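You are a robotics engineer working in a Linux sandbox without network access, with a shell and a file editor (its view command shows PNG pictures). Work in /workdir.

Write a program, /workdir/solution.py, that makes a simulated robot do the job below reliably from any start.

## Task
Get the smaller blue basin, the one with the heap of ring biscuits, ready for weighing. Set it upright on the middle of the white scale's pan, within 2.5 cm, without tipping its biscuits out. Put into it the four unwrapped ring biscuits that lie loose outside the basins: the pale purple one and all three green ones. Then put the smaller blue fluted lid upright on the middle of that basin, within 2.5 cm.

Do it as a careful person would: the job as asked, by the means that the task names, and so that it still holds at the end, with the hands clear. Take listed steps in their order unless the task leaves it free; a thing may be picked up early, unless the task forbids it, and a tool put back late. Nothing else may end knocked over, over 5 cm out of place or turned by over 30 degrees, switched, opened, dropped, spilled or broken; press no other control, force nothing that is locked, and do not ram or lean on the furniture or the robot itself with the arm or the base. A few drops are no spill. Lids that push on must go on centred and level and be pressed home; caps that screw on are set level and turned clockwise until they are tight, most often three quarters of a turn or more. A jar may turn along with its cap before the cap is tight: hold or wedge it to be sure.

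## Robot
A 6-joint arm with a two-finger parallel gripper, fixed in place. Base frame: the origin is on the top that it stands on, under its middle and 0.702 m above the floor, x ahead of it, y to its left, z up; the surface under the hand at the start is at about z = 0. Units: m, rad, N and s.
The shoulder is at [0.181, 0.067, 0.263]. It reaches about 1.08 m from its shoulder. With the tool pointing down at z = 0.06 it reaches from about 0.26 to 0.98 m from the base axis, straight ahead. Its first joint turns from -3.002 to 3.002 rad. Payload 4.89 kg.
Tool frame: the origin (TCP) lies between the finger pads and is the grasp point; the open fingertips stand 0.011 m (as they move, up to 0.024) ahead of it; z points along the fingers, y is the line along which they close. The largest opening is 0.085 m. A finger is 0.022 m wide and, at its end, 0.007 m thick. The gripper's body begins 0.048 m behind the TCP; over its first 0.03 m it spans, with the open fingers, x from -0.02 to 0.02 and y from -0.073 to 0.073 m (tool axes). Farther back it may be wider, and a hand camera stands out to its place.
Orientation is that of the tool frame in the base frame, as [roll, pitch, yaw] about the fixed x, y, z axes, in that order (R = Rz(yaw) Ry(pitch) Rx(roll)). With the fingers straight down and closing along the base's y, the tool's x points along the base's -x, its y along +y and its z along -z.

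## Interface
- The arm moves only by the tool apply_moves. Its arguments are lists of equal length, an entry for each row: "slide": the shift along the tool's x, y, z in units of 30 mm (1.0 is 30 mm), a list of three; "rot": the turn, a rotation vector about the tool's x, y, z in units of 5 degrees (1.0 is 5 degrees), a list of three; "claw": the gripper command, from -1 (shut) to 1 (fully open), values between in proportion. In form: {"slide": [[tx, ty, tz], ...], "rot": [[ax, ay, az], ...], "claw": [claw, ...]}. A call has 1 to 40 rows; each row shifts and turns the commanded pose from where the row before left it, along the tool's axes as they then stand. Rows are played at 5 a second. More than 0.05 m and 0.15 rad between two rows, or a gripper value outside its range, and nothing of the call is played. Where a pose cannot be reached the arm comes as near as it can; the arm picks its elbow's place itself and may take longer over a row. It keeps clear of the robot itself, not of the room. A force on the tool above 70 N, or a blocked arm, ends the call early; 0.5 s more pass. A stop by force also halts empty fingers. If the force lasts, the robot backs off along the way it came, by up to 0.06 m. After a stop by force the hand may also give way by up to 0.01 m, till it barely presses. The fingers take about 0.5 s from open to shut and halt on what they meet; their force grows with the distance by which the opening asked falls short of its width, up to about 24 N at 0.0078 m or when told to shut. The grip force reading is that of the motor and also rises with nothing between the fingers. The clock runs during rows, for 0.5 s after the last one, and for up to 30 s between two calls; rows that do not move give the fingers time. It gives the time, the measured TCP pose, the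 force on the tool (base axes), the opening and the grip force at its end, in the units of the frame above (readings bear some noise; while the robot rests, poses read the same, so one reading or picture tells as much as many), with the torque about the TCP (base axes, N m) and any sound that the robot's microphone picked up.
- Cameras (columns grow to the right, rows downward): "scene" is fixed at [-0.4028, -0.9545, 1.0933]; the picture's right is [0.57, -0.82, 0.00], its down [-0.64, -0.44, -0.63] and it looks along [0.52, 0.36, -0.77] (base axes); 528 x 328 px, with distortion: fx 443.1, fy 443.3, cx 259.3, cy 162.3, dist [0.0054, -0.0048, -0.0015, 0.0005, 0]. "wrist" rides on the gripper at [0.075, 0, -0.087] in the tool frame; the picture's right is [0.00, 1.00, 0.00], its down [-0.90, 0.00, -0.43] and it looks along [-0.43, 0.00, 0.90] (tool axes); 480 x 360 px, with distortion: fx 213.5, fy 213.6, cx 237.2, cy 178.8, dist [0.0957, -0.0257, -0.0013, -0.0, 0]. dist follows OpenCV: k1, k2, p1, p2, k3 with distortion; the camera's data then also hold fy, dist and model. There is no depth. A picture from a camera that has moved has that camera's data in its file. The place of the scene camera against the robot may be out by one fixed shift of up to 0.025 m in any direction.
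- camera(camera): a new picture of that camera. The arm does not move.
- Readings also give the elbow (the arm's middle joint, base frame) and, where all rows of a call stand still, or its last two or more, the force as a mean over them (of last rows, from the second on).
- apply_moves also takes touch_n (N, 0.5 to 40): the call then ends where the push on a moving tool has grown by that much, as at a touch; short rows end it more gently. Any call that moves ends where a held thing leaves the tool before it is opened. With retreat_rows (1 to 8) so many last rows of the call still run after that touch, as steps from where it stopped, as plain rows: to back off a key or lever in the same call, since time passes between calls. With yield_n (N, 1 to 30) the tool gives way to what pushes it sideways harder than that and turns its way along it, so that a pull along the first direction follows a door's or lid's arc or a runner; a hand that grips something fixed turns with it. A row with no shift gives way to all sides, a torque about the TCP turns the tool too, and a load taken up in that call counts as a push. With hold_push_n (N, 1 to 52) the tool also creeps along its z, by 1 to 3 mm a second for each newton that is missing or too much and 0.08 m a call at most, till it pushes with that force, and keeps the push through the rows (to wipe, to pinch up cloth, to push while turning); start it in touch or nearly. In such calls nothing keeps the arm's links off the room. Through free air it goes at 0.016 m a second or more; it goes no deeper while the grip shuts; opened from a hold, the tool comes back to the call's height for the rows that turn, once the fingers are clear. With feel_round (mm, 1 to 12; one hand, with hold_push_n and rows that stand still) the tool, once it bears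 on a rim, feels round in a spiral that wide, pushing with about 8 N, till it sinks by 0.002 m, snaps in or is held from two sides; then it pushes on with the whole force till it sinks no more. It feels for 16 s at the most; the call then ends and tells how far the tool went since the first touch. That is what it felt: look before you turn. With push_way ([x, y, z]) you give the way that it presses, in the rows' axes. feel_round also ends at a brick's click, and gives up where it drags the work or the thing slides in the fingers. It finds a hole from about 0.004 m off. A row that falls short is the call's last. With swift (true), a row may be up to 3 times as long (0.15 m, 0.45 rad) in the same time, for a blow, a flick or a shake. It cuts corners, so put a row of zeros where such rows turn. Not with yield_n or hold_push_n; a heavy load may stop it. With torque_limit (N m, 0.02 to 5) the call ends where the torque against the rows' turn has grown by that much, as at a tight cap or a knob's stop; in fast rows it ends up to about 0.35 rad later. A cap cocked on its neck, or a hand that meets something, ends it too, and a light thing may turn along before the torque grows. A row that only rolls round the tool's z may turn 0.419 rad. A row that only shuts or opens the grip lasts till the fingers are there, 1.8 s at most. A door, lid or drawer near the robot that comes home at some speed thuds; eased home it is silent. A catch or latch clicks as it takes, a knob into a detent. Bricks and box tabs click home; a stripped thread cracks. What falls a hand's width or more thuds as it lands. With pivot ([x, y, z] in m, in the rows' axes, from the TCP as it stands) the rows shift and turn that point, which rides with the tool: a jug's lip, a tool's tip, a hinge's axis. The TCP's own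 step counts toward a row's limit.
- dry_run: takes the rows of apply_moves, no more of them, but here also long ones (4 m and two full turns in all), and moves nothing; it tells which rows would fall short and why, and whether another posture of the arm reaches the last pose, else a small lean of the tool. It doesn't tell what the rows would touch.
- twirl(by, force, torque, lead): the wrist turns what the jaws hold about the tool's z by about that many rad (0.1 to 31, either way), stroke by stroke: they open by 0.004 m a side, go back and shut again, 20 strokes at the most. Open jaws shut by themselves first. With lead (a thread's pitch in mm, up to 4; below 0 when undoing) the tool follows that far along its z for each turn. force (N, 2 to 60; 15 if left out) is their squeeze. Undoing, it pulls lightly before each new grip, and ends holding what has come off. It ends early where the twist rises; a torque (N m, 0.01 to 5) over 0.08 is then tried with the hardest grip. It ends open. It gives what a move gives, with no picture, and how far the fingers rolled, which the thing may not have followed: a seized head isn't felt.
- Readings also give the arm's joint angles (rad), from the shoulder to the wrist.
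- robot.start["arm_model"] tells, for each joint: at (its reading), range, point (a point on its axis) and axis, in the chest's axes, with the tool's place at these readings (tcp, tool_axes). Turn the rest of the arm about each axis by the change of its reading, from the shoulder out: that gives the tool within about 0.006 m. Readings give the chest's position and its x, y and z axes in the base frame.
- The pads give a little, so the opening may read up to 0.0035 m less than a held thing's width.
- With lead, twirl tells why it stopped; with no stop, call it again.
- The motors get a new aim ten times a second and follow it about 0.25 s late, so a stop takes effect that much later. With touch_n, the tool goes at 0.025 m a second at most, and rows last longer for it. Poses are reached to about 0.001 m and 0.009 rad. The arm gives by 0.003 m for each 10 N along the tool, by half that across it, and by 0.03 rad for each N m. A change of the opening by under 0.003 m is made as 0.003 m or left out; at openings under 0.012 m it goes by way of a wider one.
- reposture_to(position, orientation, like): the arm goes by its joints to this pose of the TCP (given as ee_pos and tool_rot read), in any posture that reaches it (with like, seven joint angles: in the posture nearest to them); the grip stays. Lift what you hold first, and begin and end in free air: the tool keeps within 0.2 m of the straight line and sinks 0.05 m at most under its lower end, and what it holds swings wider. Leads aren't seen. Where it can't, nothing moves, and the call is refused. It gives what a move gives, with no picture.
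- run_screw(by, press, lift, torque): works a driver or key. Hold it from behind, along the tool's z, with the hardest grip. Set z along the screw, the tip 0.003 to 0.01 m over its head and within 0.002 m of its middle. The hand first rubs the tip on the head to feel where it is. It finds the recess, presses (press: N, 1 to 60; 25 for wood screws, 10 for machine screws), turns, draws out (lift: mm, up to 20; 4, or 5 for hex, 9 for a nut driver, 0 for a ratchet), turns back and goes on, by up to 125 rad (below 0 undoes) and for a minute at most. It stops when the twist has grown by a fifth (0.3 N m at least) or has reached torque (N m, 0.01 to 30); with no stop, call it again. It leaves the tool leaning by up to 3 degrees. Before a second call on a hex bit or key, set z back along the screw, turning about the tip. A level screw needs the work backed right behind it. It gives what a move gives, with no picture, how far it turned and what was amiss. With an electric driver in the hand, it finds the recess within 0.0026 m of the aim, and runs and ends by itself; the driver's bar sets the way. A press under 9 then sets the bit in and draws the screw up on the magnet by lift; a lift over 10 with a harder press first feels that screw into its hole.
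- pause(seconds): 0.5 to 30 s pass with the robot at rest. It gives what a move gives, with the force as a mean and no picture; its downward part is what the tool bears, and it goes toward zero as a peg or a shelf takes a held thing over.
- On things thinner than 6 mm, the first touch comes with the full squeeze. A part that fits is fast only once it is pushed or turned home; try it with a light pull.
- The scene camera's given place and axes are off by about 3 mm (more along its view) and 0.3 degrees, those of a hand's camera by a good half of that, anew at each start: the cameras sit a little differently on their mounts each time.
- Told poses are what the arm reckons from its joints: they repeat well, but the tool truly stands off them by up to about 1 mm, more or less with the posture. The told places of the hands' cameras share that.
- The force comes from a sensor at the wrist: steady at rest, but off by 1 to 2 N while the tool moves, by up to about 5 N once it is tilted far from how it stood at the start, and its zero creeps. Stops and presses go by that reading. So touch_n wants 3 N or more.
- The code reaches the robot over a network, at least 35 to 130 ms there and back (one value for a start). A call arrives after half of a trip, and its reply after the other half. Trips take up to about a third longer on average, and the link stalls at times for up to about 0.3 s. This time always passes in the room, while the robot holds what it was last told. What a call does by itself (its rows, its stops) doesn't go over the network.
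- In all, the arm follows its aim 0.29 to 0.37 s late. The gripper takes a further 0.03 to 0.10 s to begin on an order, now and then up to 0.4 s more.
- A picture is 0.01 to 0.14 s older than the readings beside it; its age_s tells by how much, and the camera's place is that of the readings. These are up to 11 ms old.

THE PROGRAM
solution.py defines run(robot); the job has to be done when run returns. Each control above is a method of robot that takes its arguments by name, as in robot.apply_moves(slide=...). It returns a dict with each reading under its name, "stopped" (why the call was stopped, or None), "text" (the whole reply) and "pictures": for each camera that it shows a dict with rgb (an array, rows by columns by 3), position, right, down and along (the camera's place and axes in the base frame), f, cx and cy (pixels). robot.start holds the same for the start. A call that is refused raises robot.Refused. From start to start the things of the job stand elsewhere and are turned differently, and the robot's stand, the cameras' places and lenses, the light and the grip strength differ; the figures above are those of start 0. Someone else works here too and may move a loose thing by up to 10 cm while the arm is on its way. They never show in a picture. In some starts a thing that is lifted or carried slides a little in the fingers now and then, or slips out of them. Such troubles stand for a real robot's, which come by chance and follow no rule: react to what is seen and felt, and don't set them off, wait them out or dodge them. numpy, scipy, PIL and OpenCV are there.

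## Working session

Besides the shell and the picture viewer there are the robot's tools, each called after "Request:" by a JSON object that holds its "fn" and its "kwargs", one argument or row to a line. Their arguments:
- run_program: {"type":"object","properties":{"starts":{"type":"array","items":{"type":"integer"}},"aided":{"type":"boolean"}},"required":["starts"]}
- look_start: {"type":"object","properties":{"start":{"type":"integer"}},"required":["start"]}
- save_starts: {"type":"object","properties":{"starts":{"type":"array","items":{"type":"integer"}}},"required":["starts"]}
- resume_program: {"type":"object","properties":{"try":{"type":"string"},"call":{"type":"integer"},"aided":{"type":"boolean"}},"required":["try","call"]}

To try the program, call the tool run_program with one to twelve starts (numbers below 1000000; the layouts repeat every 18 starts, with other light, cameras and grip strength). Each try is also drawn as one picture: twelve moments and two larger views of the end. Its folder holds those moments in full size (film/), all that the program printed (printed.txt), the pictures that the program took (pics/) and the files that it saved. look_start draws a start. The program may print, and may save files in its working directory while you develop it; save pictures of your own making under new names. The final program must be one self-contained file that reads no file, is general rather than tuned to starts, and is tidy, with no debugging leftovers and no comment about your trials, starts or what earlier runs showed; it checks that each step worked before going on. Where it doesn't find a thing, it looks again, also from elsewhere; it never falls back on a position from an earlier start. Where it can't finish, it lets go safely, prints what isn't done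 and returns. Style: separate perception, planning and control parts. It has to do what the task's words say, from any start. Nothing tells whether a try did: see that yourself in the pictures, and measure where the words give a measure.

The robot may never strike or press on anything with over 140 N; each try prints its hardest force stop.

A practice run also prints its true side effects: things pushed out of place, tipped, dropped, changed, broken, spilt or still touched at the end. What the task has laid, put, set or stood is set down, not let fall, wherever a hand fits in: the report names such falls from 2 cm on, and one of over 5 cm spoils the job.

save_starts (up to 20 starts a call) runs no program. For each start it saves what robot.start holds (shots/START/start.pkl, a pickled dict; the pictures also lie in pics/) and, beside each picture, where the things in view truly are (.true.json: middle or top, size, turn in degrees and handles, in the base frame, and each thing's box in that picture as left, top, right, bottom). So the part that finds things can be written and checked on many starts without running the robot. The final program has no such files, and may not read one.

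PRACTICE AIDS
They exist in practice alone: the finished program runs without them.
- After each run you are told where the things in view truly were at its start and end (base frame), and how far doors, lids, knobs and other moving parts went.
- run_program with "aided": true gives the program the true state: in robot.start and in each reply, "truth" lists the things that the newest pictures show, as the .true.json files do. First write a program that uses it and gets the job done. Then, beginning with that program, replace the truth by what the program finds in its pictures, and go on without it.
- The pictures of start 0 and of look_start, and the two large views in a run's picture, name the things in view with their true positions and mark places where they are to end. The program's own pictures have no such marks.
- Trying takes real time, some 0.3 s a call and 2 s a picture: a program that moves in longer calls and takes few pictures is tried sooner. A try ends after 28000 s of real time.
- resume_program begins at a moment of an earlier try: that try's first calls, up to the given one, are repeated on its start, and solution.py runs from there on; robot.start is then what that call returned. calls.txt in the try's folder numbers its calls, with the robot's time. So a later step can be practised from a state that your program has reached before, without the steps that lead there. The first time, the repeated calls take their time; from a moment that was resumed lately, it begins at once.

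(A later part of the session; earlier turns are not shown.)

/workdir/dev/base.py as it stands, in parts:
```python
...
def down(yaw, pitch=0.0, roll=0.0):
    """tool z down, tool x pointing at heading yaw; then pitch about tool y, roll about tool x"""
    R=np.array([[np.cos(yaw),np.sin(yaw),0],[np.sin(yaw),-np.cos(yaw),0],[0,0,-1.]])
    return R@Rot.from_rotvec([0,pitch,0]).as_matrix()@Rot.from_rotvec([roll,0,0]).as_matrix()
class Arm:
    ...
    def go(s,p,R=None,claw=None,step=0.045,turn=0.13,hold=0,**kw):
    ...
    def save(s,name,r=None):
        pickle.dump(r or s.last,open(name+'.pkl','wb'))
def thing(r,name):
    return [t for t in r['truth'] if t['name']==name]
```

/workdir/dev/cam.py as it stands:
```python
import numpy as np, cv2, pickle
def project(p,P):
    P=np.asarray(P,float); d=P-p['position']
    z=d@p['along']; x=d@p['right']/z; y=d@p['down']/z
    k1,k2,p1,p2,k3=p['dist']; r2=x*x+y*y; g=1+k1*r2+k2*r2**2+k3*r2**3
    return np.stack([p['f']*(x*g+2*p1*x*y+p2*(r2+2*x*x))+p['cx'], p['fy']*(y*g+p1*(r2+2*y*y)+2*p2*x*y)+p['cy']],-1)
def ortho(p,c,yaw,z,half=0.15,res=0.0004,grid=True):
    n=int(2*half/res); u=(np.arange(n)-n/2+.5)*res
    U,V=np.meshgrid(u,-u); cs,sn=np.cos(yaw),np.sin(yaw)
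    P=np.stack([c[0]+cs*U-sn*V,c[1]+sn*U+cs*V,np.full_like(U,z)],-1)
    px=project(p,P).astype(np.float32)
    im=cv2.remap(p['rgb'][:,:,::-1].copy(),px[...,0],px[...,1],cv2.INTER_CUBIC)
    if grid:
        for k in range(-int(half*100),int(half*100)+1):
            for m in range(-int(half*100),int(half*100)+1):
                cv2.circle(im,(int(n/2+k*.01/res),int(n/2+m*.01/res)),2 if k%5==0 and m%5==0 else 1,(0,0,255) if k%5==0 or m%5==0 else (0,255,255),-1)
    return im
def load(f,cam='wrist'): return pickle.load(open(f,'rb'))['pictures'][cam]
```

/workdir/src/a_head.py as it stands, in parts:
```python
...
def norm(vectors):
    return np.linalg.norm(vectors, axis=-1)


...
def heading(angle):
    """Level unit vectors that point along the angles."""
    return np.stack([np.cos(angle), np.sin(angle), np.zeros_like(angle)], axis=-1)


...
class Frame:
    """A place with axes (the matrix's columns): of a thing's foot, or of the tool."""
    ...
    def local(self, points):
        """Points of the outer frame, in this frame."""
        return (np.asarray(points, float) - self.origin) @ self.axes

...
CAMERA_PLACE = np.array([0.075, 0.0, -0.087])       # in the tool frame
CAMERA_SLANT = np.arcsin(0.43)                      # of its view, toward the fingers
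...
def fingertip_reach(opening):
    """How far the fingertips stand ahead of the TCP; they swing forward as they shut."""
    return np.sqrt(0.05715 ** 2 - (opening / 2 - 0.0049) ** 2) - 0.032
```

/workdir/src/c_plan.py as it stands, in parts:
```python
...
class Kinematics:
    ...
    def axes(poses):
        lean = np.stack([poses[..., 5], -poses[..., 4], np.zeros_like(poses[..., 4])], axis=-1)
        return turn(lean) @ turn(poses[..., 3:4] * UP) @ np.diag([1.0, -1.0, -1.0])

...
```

View /workdir/view/a.png

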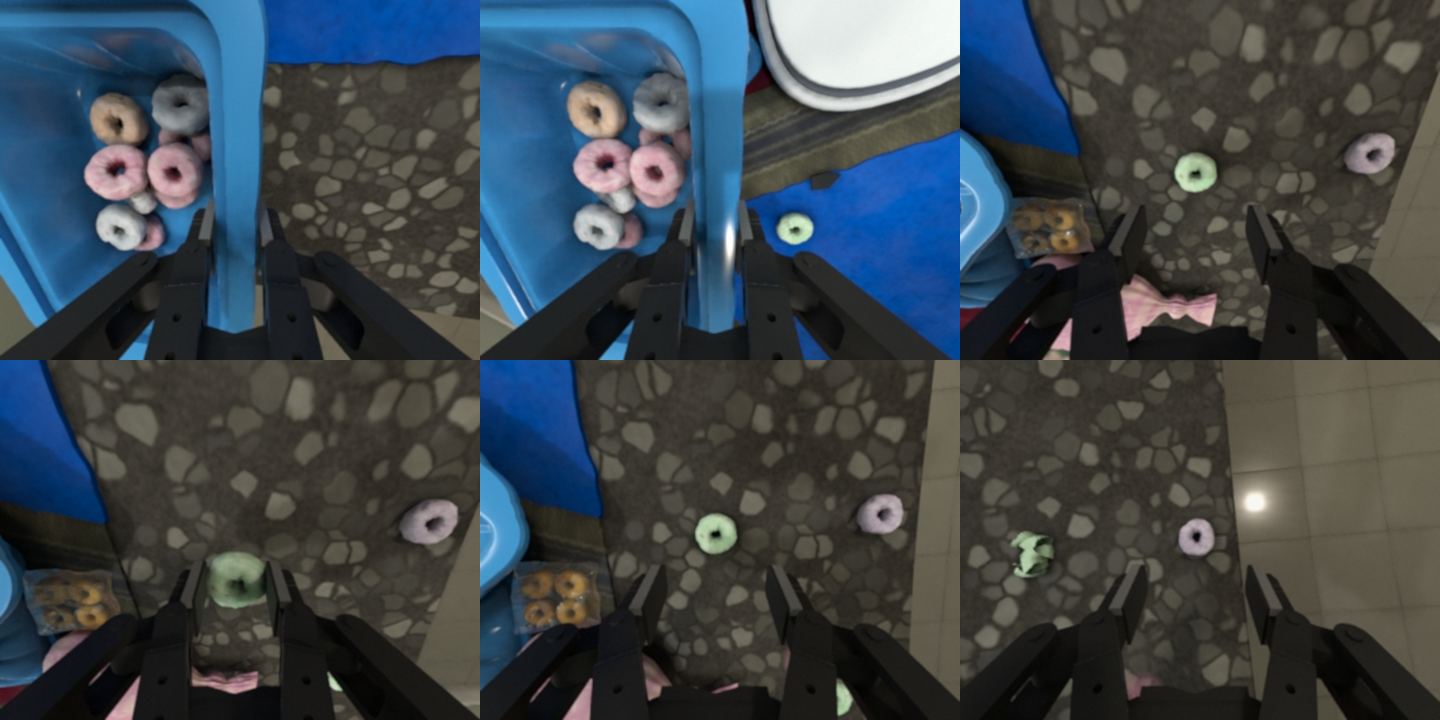

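```bash
cd /workdir/src; cat > b1_camera.py <<'EOF'


# ======================================================================================
# Perception
# ======================================================================================

class Picture:
    """One picture with its camera. For the hand camera, give the fingers' opening too."""

    def __init__(self, data, finger_gap=None):
        self.rgb = np.asarray(data["rgb"])
        self.height, self.width = self.rgb.shape[:2]
        left, _, right = np.linalg.svd(np.column_stack([data["right"], data["down"], data["along"]]))
        self.camera = Frame(np.array(data["position"], float), left @ right)
        self.focal = np.array([data["f"], data.get("fy", data["f"])], float)
        self.centre = np.array([data["cx"], data["cy"]], float)
        self.distortion = np.array(data.get("dist", np.zeros(5)), float)
        self.free = np.ones((self.height, self.width), np.uint8)
        if finger_gap is not None:
            self._hide_gripper(finger_gap)

    def _hide_gripper(self, gap):
        sine, cosine = np.sin(CAMERA_SLANT), np.cos(CAMERA_SLANT)
        mount = Frame(CAMERA_PLACE, np.array([[0, -cosine, -sine], [1, 0, 0], [0, -sine, cosine]]))
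        pad, tip = gap / 2, fingertip_reach(gap)
        slices = [(0.011, pad, pad + 0.008, tip), (0.011, pad, pad + 0.010, tip - 0.036),
                  (0.020, pad - 0.003, pad + 0.034, tip - 0.046), (0.020, 0.008, 0.075, -0.062)]
        corners = [[(sx * x, y, z) for sx in (1, -1) for y in (inner, outer)] for x, inner, outer, z in slices]
        parts = [corners[k] + corners[k + 1] for k in range(3)]
        parts.append([(x, y, z) for x in (0.021, -0.02) for y in (0, 0.03) for z in (-0.046, -0.07)])
        for part in parts:
            for side in (1, -1):
                seen = mount.local(np.multiply(part, (1, side, 1)))
                pixels = self._pixels(seen[:, :2] / seen[:, 2:])
                cv2.fillConvexPoly(self.free, cv2.convexHull(pixels.round().astype(np.int32)), 0)
        self.free = cv2.erode(self.free, np.ones((11, 11), np.uint8))

    def _pixels(self, flat):
        k1, k2, p1, p2, k3 = self.distortion
        x, y = flat[..., 0], flat[..., 1]
        r2 = np.minimum(x * x + y * y, 2.5)
        gain = 1 + r2 * (k1 + r2 * (k2 + r2 * k3))
        bent = np.stack([x * gain + 2 * p1 * x * y + p2 * (r2 + 2 * x * x),
                         y * gain + 2 * p2 * x * y + p1 * (r2 + 2 * y * y)], axis=-1)
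        return bent * self.focal + self.centre

    def project(self, points):
        """The pixels of points; those behind the camera land far outside the picture."""
        seen = self.camera.local(points)
        pixels = self._pixels(seen[..., :2] / np.maximum(seen[..., 2:], 1e-6))
        return np.where(seen[..., 2:] > 0.01, pixels, -1e4).clip(-1e4, 1e4)

    def sample(self, image, pixels):
        """An image of this picture's size, read at an array (rows by columns by 2) of pixels."""
        return cv2.remap(image, pixels.astype(np.float32), None, cv2.INTER_LINEAR)

    def shows(self, points):
        """Which points lie in the picture and not behind the gripper."""
        x, y = np.moveaxis(self.project(points).round().astype(int), -1, 0)
        inside = (x >= 2) & (x < self.width - 2) & (y >= 2) & (y < self.height - 2)
        return inside & (self.free[y.clip(0, self.height - 1), x.clip(0, self.width - 1)] > 0)

    def onto_level(self, points, z):
        """Where the lines of sight through points meet a level plane."""
        rays = points - self.camera.origin
        return self.camera.origin + rays * (z - self.camera.origin[2]) / rays[..., 2:]


def stereo_points(first, second):
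    """Surface points seen in two pictures taken side by side, with the noise of their depth."""
    if (second.camera.origin - first.camera.origin) @ first.camera.axes[:, 0] < 0:
        first, second = second, first
    baseline = second.camera.origin - first.camera.origin
    across = baseline / norm(baseline)
    below = np.cross(first.camera.axes[:, 2], across)
    below /= norm(below)
    focal, span = first.focal[0], 96
    columns, rows = np.meshgrid(np.arange(first.width) - first.width / 2,
                                np.arange(first.height) - first.height / 2)
    rays = (np.stack([columns, rows, np.full_like(rows, focal)], axis=-1) / focal
            @ np.array([across, below, np.cross(across, below)]))
    images, usable = [], []
    for picture in (first, second):
        pixels = picture.project(picture.camera.origin + rays)
        images.append(cv2.copyMakeBorder(picture.sample(picture.rgb, pixels), 0, 0, span, 0, cv2.BORDER_CONSTANT))
        usable.append(cv2.erode(picture.sample(picture.free, pixels), np.ones((7, 7), np.uint8)) > 0)
    matcher = cv2.StereoSGBM_create(0, span, 7, P1=8 * 147, P2=48 * 147, disp12MaxDiff=1, preFilterCap=31,
                                    uniquenessRatio=12, speckleWindowSize=120, speckleRange=1,
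                                    mode=cv2.STEREO_SGBM_MODE_HH)
    shift = matcher.compute(*images)[:, span:] / 16
    partner = np.round(np.arange(first.width) - shift).astype(int)
    good = ((shift > 6) & (shift < span - 3) & usable[0] & (partner >= 0)
            & np.take_along_axis(usable[1], partner.clip(0, first.width - 1), axis=1))
    depth = focal * norm(baseline) / shift[good]
    return first.camera.origin + rays[good] * depth[:, None], 0.25 * depth / shift[good]


class Relief:
    """A grid of the heights of what stands on the table, made from stereo pairs."""
    CELL = 0.005
    REACH = 1.3
    FURNITURE_Z = 0.15      # what is taller than this is taken to stay where it is

    def __init__(self):
        size = int(2 * self.REACH / self.CELL)
        self.heights = np.zeros((size, size))
        self.noise = np.full((size, size), np.inf)

    def _cells(self, points):
        cells = ((np.asarray(points)[..., :2] + self.REACH) / self.CELL).astype(int)
        return tuple(np.moveaxis(cells.clip(0, len(self.heights) - 1), -1, 0))

    def absorb(self, first, second):
        points, noise = stereo_points(first, second)
        keep = (points[:, 2] > -0.04) & (points[:, 2] < 0.4) & (noise < 0.012)
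        cells = self._cells(points[keep])
        tops, spread = np.full_like(self.heights, -1), np.zeros_like(self.heights)
        np.maximum.at(tops, cells, points[keep, 2])
        np.maximum.at(spread, cells, noise[keep])
        seen = tops > -1
        tops[tops < 0.009 + 2.5 * spread] = 0
        tops = np.minimum(tops, ndimage.rank_filter(tops, -4, size=3) + 0.005)
        tops[tops <= 0.005] = 0
        sharper = seen & (spread < 0.7 * self.noise) & (self.heights < self.FURNITURE_Z)
        self.heights = np.where(sharper, tops, np.maximum(self.heights, tops))
        self.noise[seen] = np.minimum(self.noise, spread)[seen]

    def wipe(self, outline, border):
        """Forget what stood within a border round an outline."""
        mask = np.zeros(self.heights.shape, np.uint8)
        hull = cv2.convexHull(np.column_stack(self._cells(outline)[::-1]).astype(np.int32))
        cv2.fillConvexPoly(mask, hull, 1)
        cv2.polylines(mask, [hull], True, 1, 2 * round(border / self.CELL) + 1)
        self.heights[(mask > 0) & (self.heights < self.FURNITURE_Z)] = 0

    def height_at(self, points):
        return self.heights[self._cells(points)]

    def crowding(self, points):
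        """For each point, the share of its neighbourhood that is not known to be bare table."""
        around = np.asarray(points)[:, None] + heading(np.arange(8) * np.pi / 4)[:, :2] * 0.03
        cells = self._cells(around)
        return ((self.heights[cells] > 0) | np.isinf(self.noise[cells])).mean(axis=1)

    def surface_points(self):
        """Points on the tops of the cells and down their free sides."""
        cells = np.argwhere(self.heights > 0)
        tops = self.heights[tuple(cells.T)]
        feet = ndimage.minimum_filter(self.heights, 3)[tuple(cells.T)]
        places = (cells + 0.5) * self.CELL - self.REACH
        return np.vstack([np.column_stack([places, tops - drop])[tops - drop >= feet]
                          for drop in np.arange(0, 0.4, 0.01)])
EOF
cd /workdir; cat > dev/masktest.py <<'EOF'
import pickle,glob,time
exec(open('src/a_head.py').read()+open('src/b1_camera.py').read())
ims=[]
for f,g in [('006_start0/v0',0.021),('006_start0/v7',0.037),('006_start0/v6',0.06),('003_start0/v0',0.085)]:
    P=Picture(pickle.load(open(f'runs/{f}.pkl','rb'))['pictures']['wrist'],g)
    im=(255*(P.rgb[:,:,::-1]/255)**0.6).astype(np.uint8).copy()
    cv2.drawContours(im,cv2.findContours(P.free,cv2.RETR_LIST,cv2.CHAIN_APPROX_NONE)[0],-1,(0,0,255),1); ims.append(im)
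out=[np.hstack(ims)]
rs=[]
for s in (17,12,7):
    R=Relief()
    for k in (0,2,4,6):
        a,b=[Picture(pickle.load(open(f'runs/005_start{s}/v{j}.pkl','rb'))['pictures']['wrist'],0.085) for j in (k,k+1)]
        t=time.time(); R.absorb(a,b)
    t1=time.time(); n=len(R.surface_points()); print(t1-t,time.time()-t1,n)
    c=cv2.applyColorMap(np.clip(np.sqrt(R.heights/0.3)*255,0,255).astype(np.uint8),cv2.COLORMAP_TURBO); c[np.isinf(R.noise)]=90
    rs.append(cv2.resize(c[160:480,30:350],(640,640),interpolation=cv2.INTER_NEAREST))
cv2.imwrite('view/a.png',np.vstack(out+[np.hstack(rs)]))
EOF
python3 dev/masktest.py
```

```text
0.15143609046936035 0.0042569637298583984 14431
0.14899110794067383 0.0035402774810791016 13629
0.15319395065307617 0.0039980411529541016 16702
```

View /workdir/view/a.png

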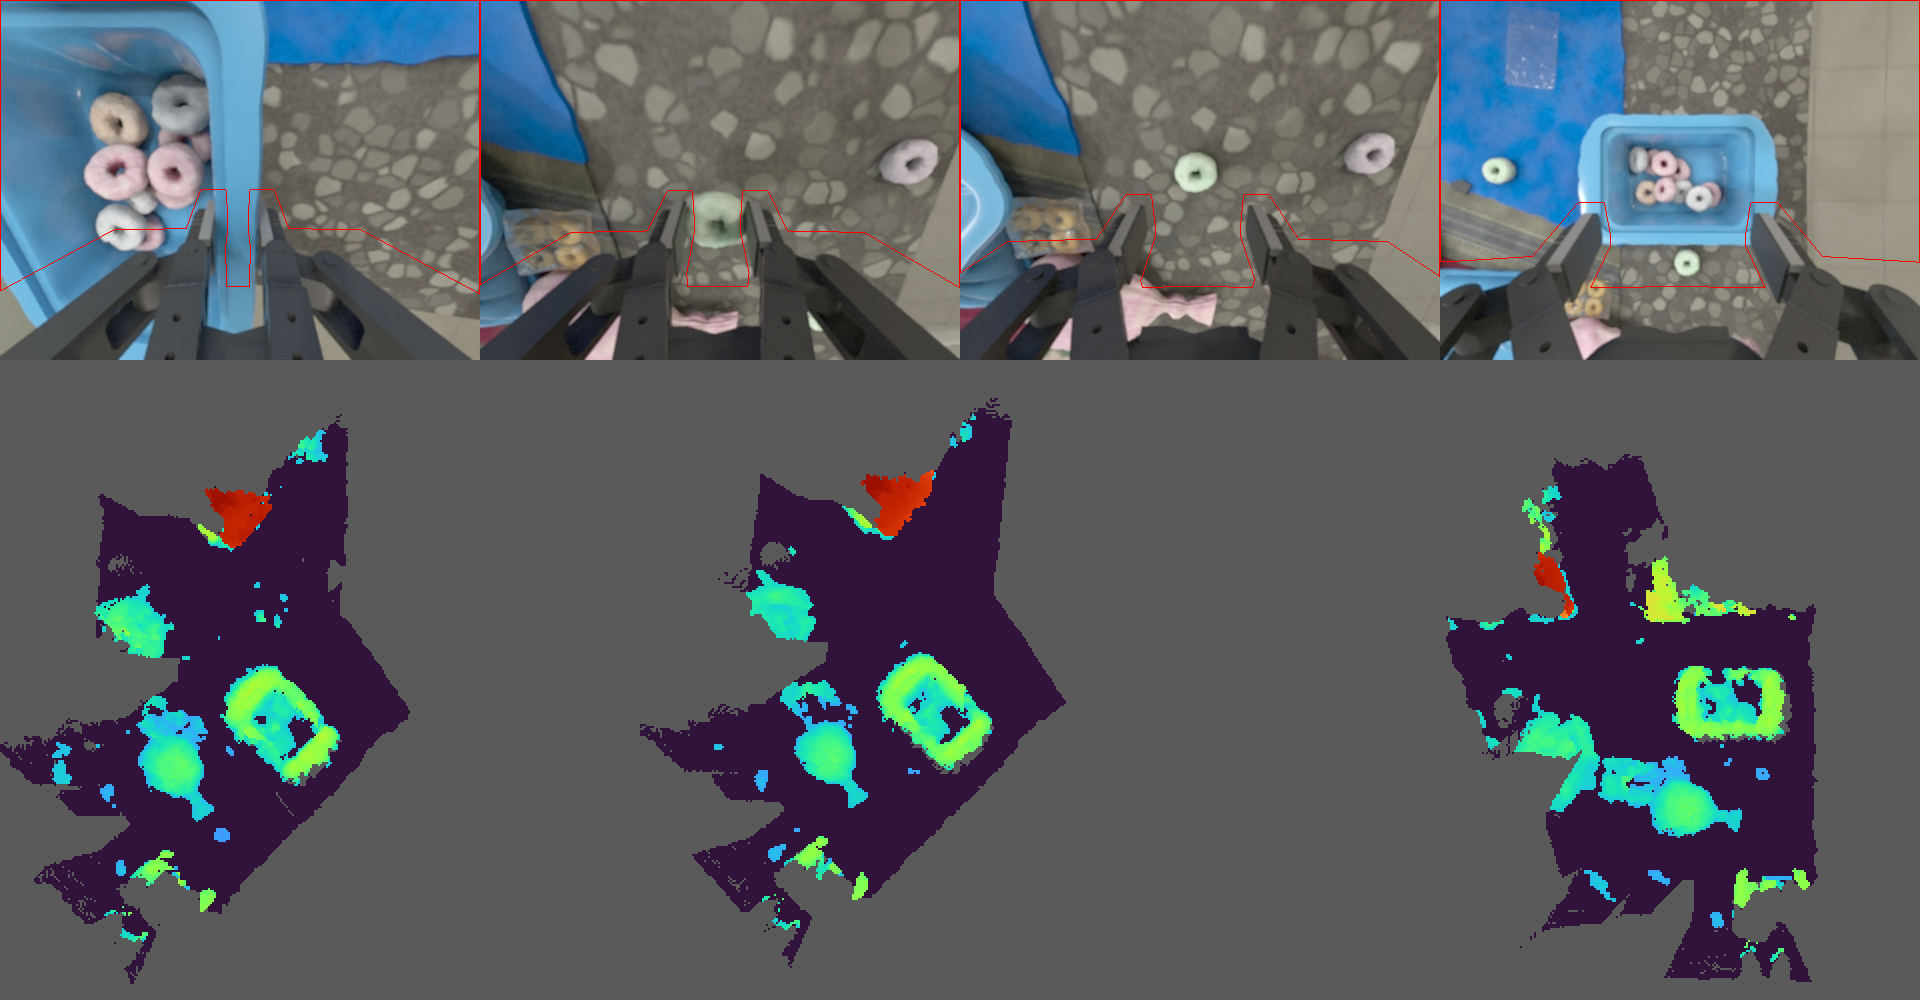

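```bash
cd /workdir; cat dev/base.py > solution.py; cat >> solution.py <<'EOF'
def claw(g): return g/0.0425-1
def run(robot):
    a=Arm(robot); k=0
    def see(name,near=None,cam='wrist'):
        nonlocal k
        c=robot.camera(camera=cam); c['ee_pos']=a.last['ee_pos']; c['tool_rot']=a.last['tool_rot']; c['gap']=a.last['finger_gap']; a.save(f'v{k}',c); k+=1
        ts=thing(c,name)
        if not ts: print('   none',name); return None
        t=min(ts,key=lambda t:np.linalg.norm(np.array(t['centre'])-(near if near is not None else 0)))
        print('   SEE',k-1,name,t['centre'],t['yaw'],t['tilt'],t['foot_top_z']); return t
    R=down(np.radians(135))
    for g in (0.085,0.056,0.036):
        a.go([0.585,-0.47,0.032],R,claw=claw(g),hold=1); a.go([0.585,-0.47,0.0],R,step=0.002,touch_n=3)
    a.go([0.585,-0.47,0.07],R)
    a.go([0.578,-0.38,0.07],R,claw=claw(0.056)); a.go([0.578,-0.38,0.025],R,step=0.02)
    for g in (0.036,0.033,0.030,0.027,0.024): a.go(a.p,R,claw=claw(g),hold=1)
    a.go(a.p,R,claw=claw(0.056),hold=1); a.go([0.578,-0.38,0.16],R)
    t=thing(robot.start,'small fluted lid')[0]; c=np.array(t['centre']); y=np.radians(t['yaw']); R=down(y)
    p=np.array([c[0],c[1],0.05])
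    a.go(p+[0,0,0.09],R,claw=claw(0.045),hold=1); see('small fluted lid')
    a.go(p+[0,0,0.02],R); r=a.go(p,R,step=0.002,touch_n=3)
    p=a.p+[0,0,0.002]; a.go(p,R); a.go(p,R,claw=-1,hold=2)
    a.go(p+[0,0,0.075],R,step=0.015,hold=1); l=see('small fluted lid')
    b=thing(robot.start,'small serving basin')[0]
    dy=np.radians((b['yaw']-l['yaw']+90)%180-90); Rz=Rot.from_rotvec([0,0,dy]).as_matrix()
    q=np.array(b['centre'])-Rz@(np.array(l['centre'])-a.p); q[2]=a.p[2]
    a.go(q,Rz@R,step=0.03,hold=2); see('small fluted lid')
    r=a.go(q-[0,0,0.035],a.R,step=0.002,touch_n=3); see('small fluted lid')
    a.go(a.p,a.R,claw=claw(0.05),hold=2); a.go(a.p+[0,0,0.1],a.R,claw=1,hold=1); see('small fluted lid')
    a.go(a.p+[0,0,0.03],down(y,0.3),hold=1); see('small serving basin')
EOF
```

```text
(no output)
```

Request:
{"fn": "run_program", "kwargs": {
  "starts": [0],
  "aided": true
}}

```text
start 0: the program ran to its end; ended at 45 s after 33 calls; force stops 0; side effects: biscuit broken; picture: runs/007_start0/film.png
truly, at the start (base frame, m): small serving basin middle [0.379, -0.406, 0.034], turned 135.0 degrees; scale pan top [0.16, -0.8, 0.043], turned 16.0 degrees; ring biscuit middle [0.578, -0.38, 0.007], turned -92.0 degrees; ring biscuit middle [0.674, -0.535, 0.008], turned -13.0 degrees; ring biscuit middle [0.187, -0.581, 0.014], turned 149.0 degrees; ring biscuit middle [0.478, -0.485, 0.008], turned 17.0 degrees; small fluted lid middle [0.335, -0.73, 0.028], turned 132.0 degrees; ring biscuit middle [0.42, -0.403, 0.025], turned 81.0 degrees; ring biscuit middle [0.376, -0.429, 0.03], turned 149.0 degrees; ring biscuit middle [0.394, -0.415, 0.017], turned -118.0 degrees; ring biscuit middle [0.349, -0.404, 0.026], turned -145.0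 degrees; ring biscuit middle [0.428, -0.388, 0.011], turned 129.0 degrees; ring biscuit middle [0.369, -0.397, 0.011], turned -74.0 degrees; ring biscuit middle [0.361, -0.452, 0.011], turned -28.0 degrees; ring biscuit middle [0.317, -0.427, 0.019], turned -38.0 degrees; ring biscuit middle [0.335, -0.412, 0.011], turned 32.0 degrees
truly, at the end (base frame, m): small serving basin middle [0.379, -0.406, 0.034], turned 135.0 degrees; scale pan top [0.16, -0.8, 0.043], turned 16.0 degrees; ring biscuit middle [-7.213, -3.111, -60.695], turned -90.0 degrees; ring biscuit middle [0.674, -0.535, 0.008], turned -13.0 degrees; ring biscuit middle [0.187, -0.581, 0.014], turned 149.0 degrees; ring biscuit middle [0.478, -0.485, 0.008], turned 17.0 degrees; small fluted lid middle [0.378, -0.406, 0.083], turned 135.0 degrees; four-ring packet middle [0.41, -0.618, 0.012], turned 131.0 degrees; full carrier bag middle [0.519, -0.649, 0.029], turned 123.0 degrees; crumpled film bag middle [0.096, -0.424, 0.008], its own corners [[0.086, -0.357, 0.008], [0.032, -0.401, 0.009], [0.101, -0.487, 0.007], [0.156, -0.443, 0.007]], 100% lying open; rubber scrap middle [0.165, -0.637, 0.008], turned 135.0 degrees
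truly, parts that move: scale tare key slides from 0 (shut) to 2 (open) mm: -0 at the start, -0 to -0 on the way, -0 at the end; scale power key slides from 0 (shut) to 2 (open) mm: -0 at the start, -0 to -0 on the way, -0 at the end
 0.1] T [0.01, -0.09, 0.01] gap 0.0561 0.2 None []
go [ 0.578 -0.38   0.16 ] -> [0.5782, -0.3799, 0.1599] [3.142, 0.0, 2.358] F [-0.3, -0.3, -0.7] T [0.04, -0.05, -0.01] gap 0.0561 0.1 None []
go [ 0.335 -0.73   0.14 ] -> [0.335, -0.73, 0.1406] [3.14, 0.003, 2.304] F [0.5, 0.0, -0.4] T [0.01, 0.09, 0.0] gap 0.0453 0.0 None []
   SEE 0 small fluted lid [0.335, -0.73, 0.028] 132.0 0 [0.006, 0.049]
go [ 0.335 -0.73   0.07 ] -> [0.3352, -0.7301, 0.0705] [-3.142, 0.003, 2.304] F [0.4, -0.1, -0.5] T [0.01, 0.05, -0.01] gap 0.0453 0.0 None []
go [ 0.335 -0.73   0.05 ] -> [0.3354, -0.7303, 0.0557] [-3.142, 0.003, 2.304] F [-0.1, 0.3, 1.0] T [-0.02, -0.02, 0.0] gap 0.0453 0.0 stopped in row 10: the force on the tool changed by as much as was asked; the commanded pose now lies on the row's line, as far along as the tool got []
go [ 0.3354 -0.7303  0.0577] -> [0.3355, -0.73, 0.0577] [3.14, -0.005, 2.304] F [0.1, -0.2, -0.3] T [0.02, 0.01, -0.02] gap 0.0453 0.1 None []
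go [ 0.3354 -0.7303  0.0577] -> [0.3355, -0.7301, 0.0582] [-3.14, -0.005, 2.304] F [0.5, 0.2, 0.7] T [-0.15, 0.07, 0.03] gap 0.0264 24.1 None []
go [ 0.3354 -0.7303  0.1327] -> [0.3357, -0.7301, 0.1329] [3.139, -0.005, 2.304] F [-0.4, 0.2, -1.2] T [-0.03, -0.06, -0.02] gap 0.0264 23.5 None []
   SEE 1 small fluted lid [0.336, -0.73, 0.102] 132.0 0 [0.08, 0.124]
go [ 0.3784 -0.4063  0.1327] -> [0.3784, -0.4059, 0.1333] [-3.138, -0.002, 2.354] F [-0.2, -0.2, -0.8] T [0.04, -0.04, 0.0] gap 0.0264 23.9 None []
   SEE 2 small fluted lid [0.379, -0.406, 0.103] 135.0 0 [0.081, 0.125]
go [ 0.3784 -0.4063  0.0977] -> [0.3785, -0.4058, 0.1133] [-3.14, -0.002, 2.354] F [-0.3, -0.1, 0.7] T [0.08, -0.07, 0.0] gap 0.0264 23.4 stopped in row 13: the force on the tool changed by as much as was asked; the commanded pose now lies on the row's line, as far along as the tool got []
   SEE 3 small fluted lid [0.378, -0.406, 0.083] 135.0 0 [0.061, 0.104]
go [ 0.3785 -0.4058  0.1133] -> [0.3785, -0.4058, 0.1133] [-3.14, -0.002, 2.354] F [-0.1, 0.1, 0.3] T [-0.01, -0.03, 0.0] gap 0.0499 0.1 None []
go [ 0.3785 -0.4058  0.2133] -> [0.3784, -0.4058, 0.2131] [-3.14, -0.002, 2.354] F [0.1, 0.1, -0.3] T [-0.01, 0.02, -0.01] gap 0.0853 0.0 None []
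   SEE 4 small fluted lid [0.378, -0.406, 0.083] 135.0 0 [0.061, 0.104]
go [ 0.3785 -0.4058  0.2433] -> [0.3784, -0.4061, 0.2434] [3.14, -0.3, 2.309] F [-0.8, -0.6, -1.3] T [0.12, -0.06, -0.04] gap 0.0853 0.0 None []
   SEE 5 small serving basin [0.379, -0.406, 0.034] 135.0 0 [0.0, 0.068]
```

```bash
cd /workdir; cat runs/007_start0/printed.txt | sed -E 's/go \[[^]]*\] -> //; s/ None \[\]//; s/T \[[^]]*\]//' | cut -c1-130 | head -22; python3 -c "
import sys; sys.path.insert(0,'dev')
from cam import *
ims=[load(f'runs/007_start0/v{k}.pkl')['rgb'][:,:,::-1] for k in range(6)]
cv2.imwrite('view/a.png',np.vstack([np.hstack(ims[i:i+3]) for i in (0,3)]))
"
```

```text
[0.5845, -0.47, 0.032] [-3.14, 0.0, 2.358] F [-0.4, 0.2, -0.5]  gap 0.0853 0.0
[0.5845, -0.4702, 0.0104] [-3.14, 0.0, 2.358] F [-0.6, 0.3, 0.5]  gap 0.0853 0.2 stopped in row 13: the force on the tool changed 
[0.5852, -0.4695, 0.0318] [-3.14, 0.0, 2.358] F [-0.4, -0.2, -1.0]  gap 0.0564 0.1
[0.5851, -0.4695, 0.0192] [3.141, 0.0, 2.358] F [-0.5, -0.3, 0.9]  gap 0.0564 0.4 stopped in row 8: the force on the tool changed 
[0.5849, -0.4698, 0.0322] [3.141, 0.0, 2.358] F [0.3, -0.8, -0.5]  gap 0.0363 0.0
[0.5847, -0.4702, 0.0225] [3.141, 0.0, 2.358] F [-0.2, 0.2, 0.2]  gap 0.0363 0.0 stopped in row 7: the force on the tool changed b
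[0.5855, -0.4694, 0.0696] [-3.142, 0.0, 2.349] F [-0.3, -0.1, -0.2]  gap 0.0363 0.0
[0.5793, -0.3794, 0.0698] [-3.14, 0.002, 2.349] F [-0.6, -0.1, -0.1]  gap 0.0564 0.0
[0.5791, -0.3795, 0.0248] [-3.142, 0.0, 2.349] F [-0.3, -0.3, 0.0]  gap 0.0564 0.1
[0.5791, -0.3795, 0.0249] [-3.142, 0.0, 2.349] F [-0.5, -0.2, 0.0]  gap 0.0363 0.1
[0.5791, -0.3795, 0.0249] [-3.142, 0.0, 2.349] F [-0.1, -0.3, -0.1]  gap 0.0332 0.0
[0.5791, -0.3795, 0.025] [-3.142, 0.0, 2.349] F [-0.5, -0.3, 0.0]  gap 0.0329 7.3
[0.5792, -0.3795, 0.025] [-3.142, 0.0, 2.349] F [-0.5, -0.3, 0.0]  gap 0.0329 13.9
[0.5792, -0.3795, 0.025] [-3.142, 0.0, 2.349] F [-0.4, -0.3, -0.2]  gap 0.022 0.1 stopped in row 2: the held thing left the tool; 
[0.5792, -0.3795, 0.025] [3.142, 0.0, 2.358] F [-0.6, 0.0, 0.1]  gap 0.0561 0.2
[0.5782, -0.3799, 0.1599] [3.142, 0.0, 2.358] F [-0.3, -0.3, -0.7]  gap 0.0561 0.1
[0.335, -0.73, 0.1406] [3.14, 0.003, 2.304] F [0.5, 0.0, -0.4]  gap 0.0453 0.0
   SEE 0 small fluted lid [0.335, -0.73, 0.028] 132.0 0 [0.006, 0.049]
[0.3352, -0.7301, 0.0705] [-3.142, 0.003, 2.304] F [0.4, -0.1, -0.5]  gap 0.0453 0.0
[0.3354, -0.7303, 0.0557] [-3.142, 0.003, 2.304] F [-0.1, 0.3, 1.0]  gap 0.0453 0.0 stopped in row 10: the force on the tool chang
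[0.3355, -0.73, 0.0577] [3.14, -0.005, 2.304] F [0.1, -0.2, -0.3]  gap 0.0453 0.1
[0.3355, -0.7301, 0.0582] [-3.14, -0.005, 2.304] F [0.5, 0.2, 0.7]  gap 0.0264 24.1
```

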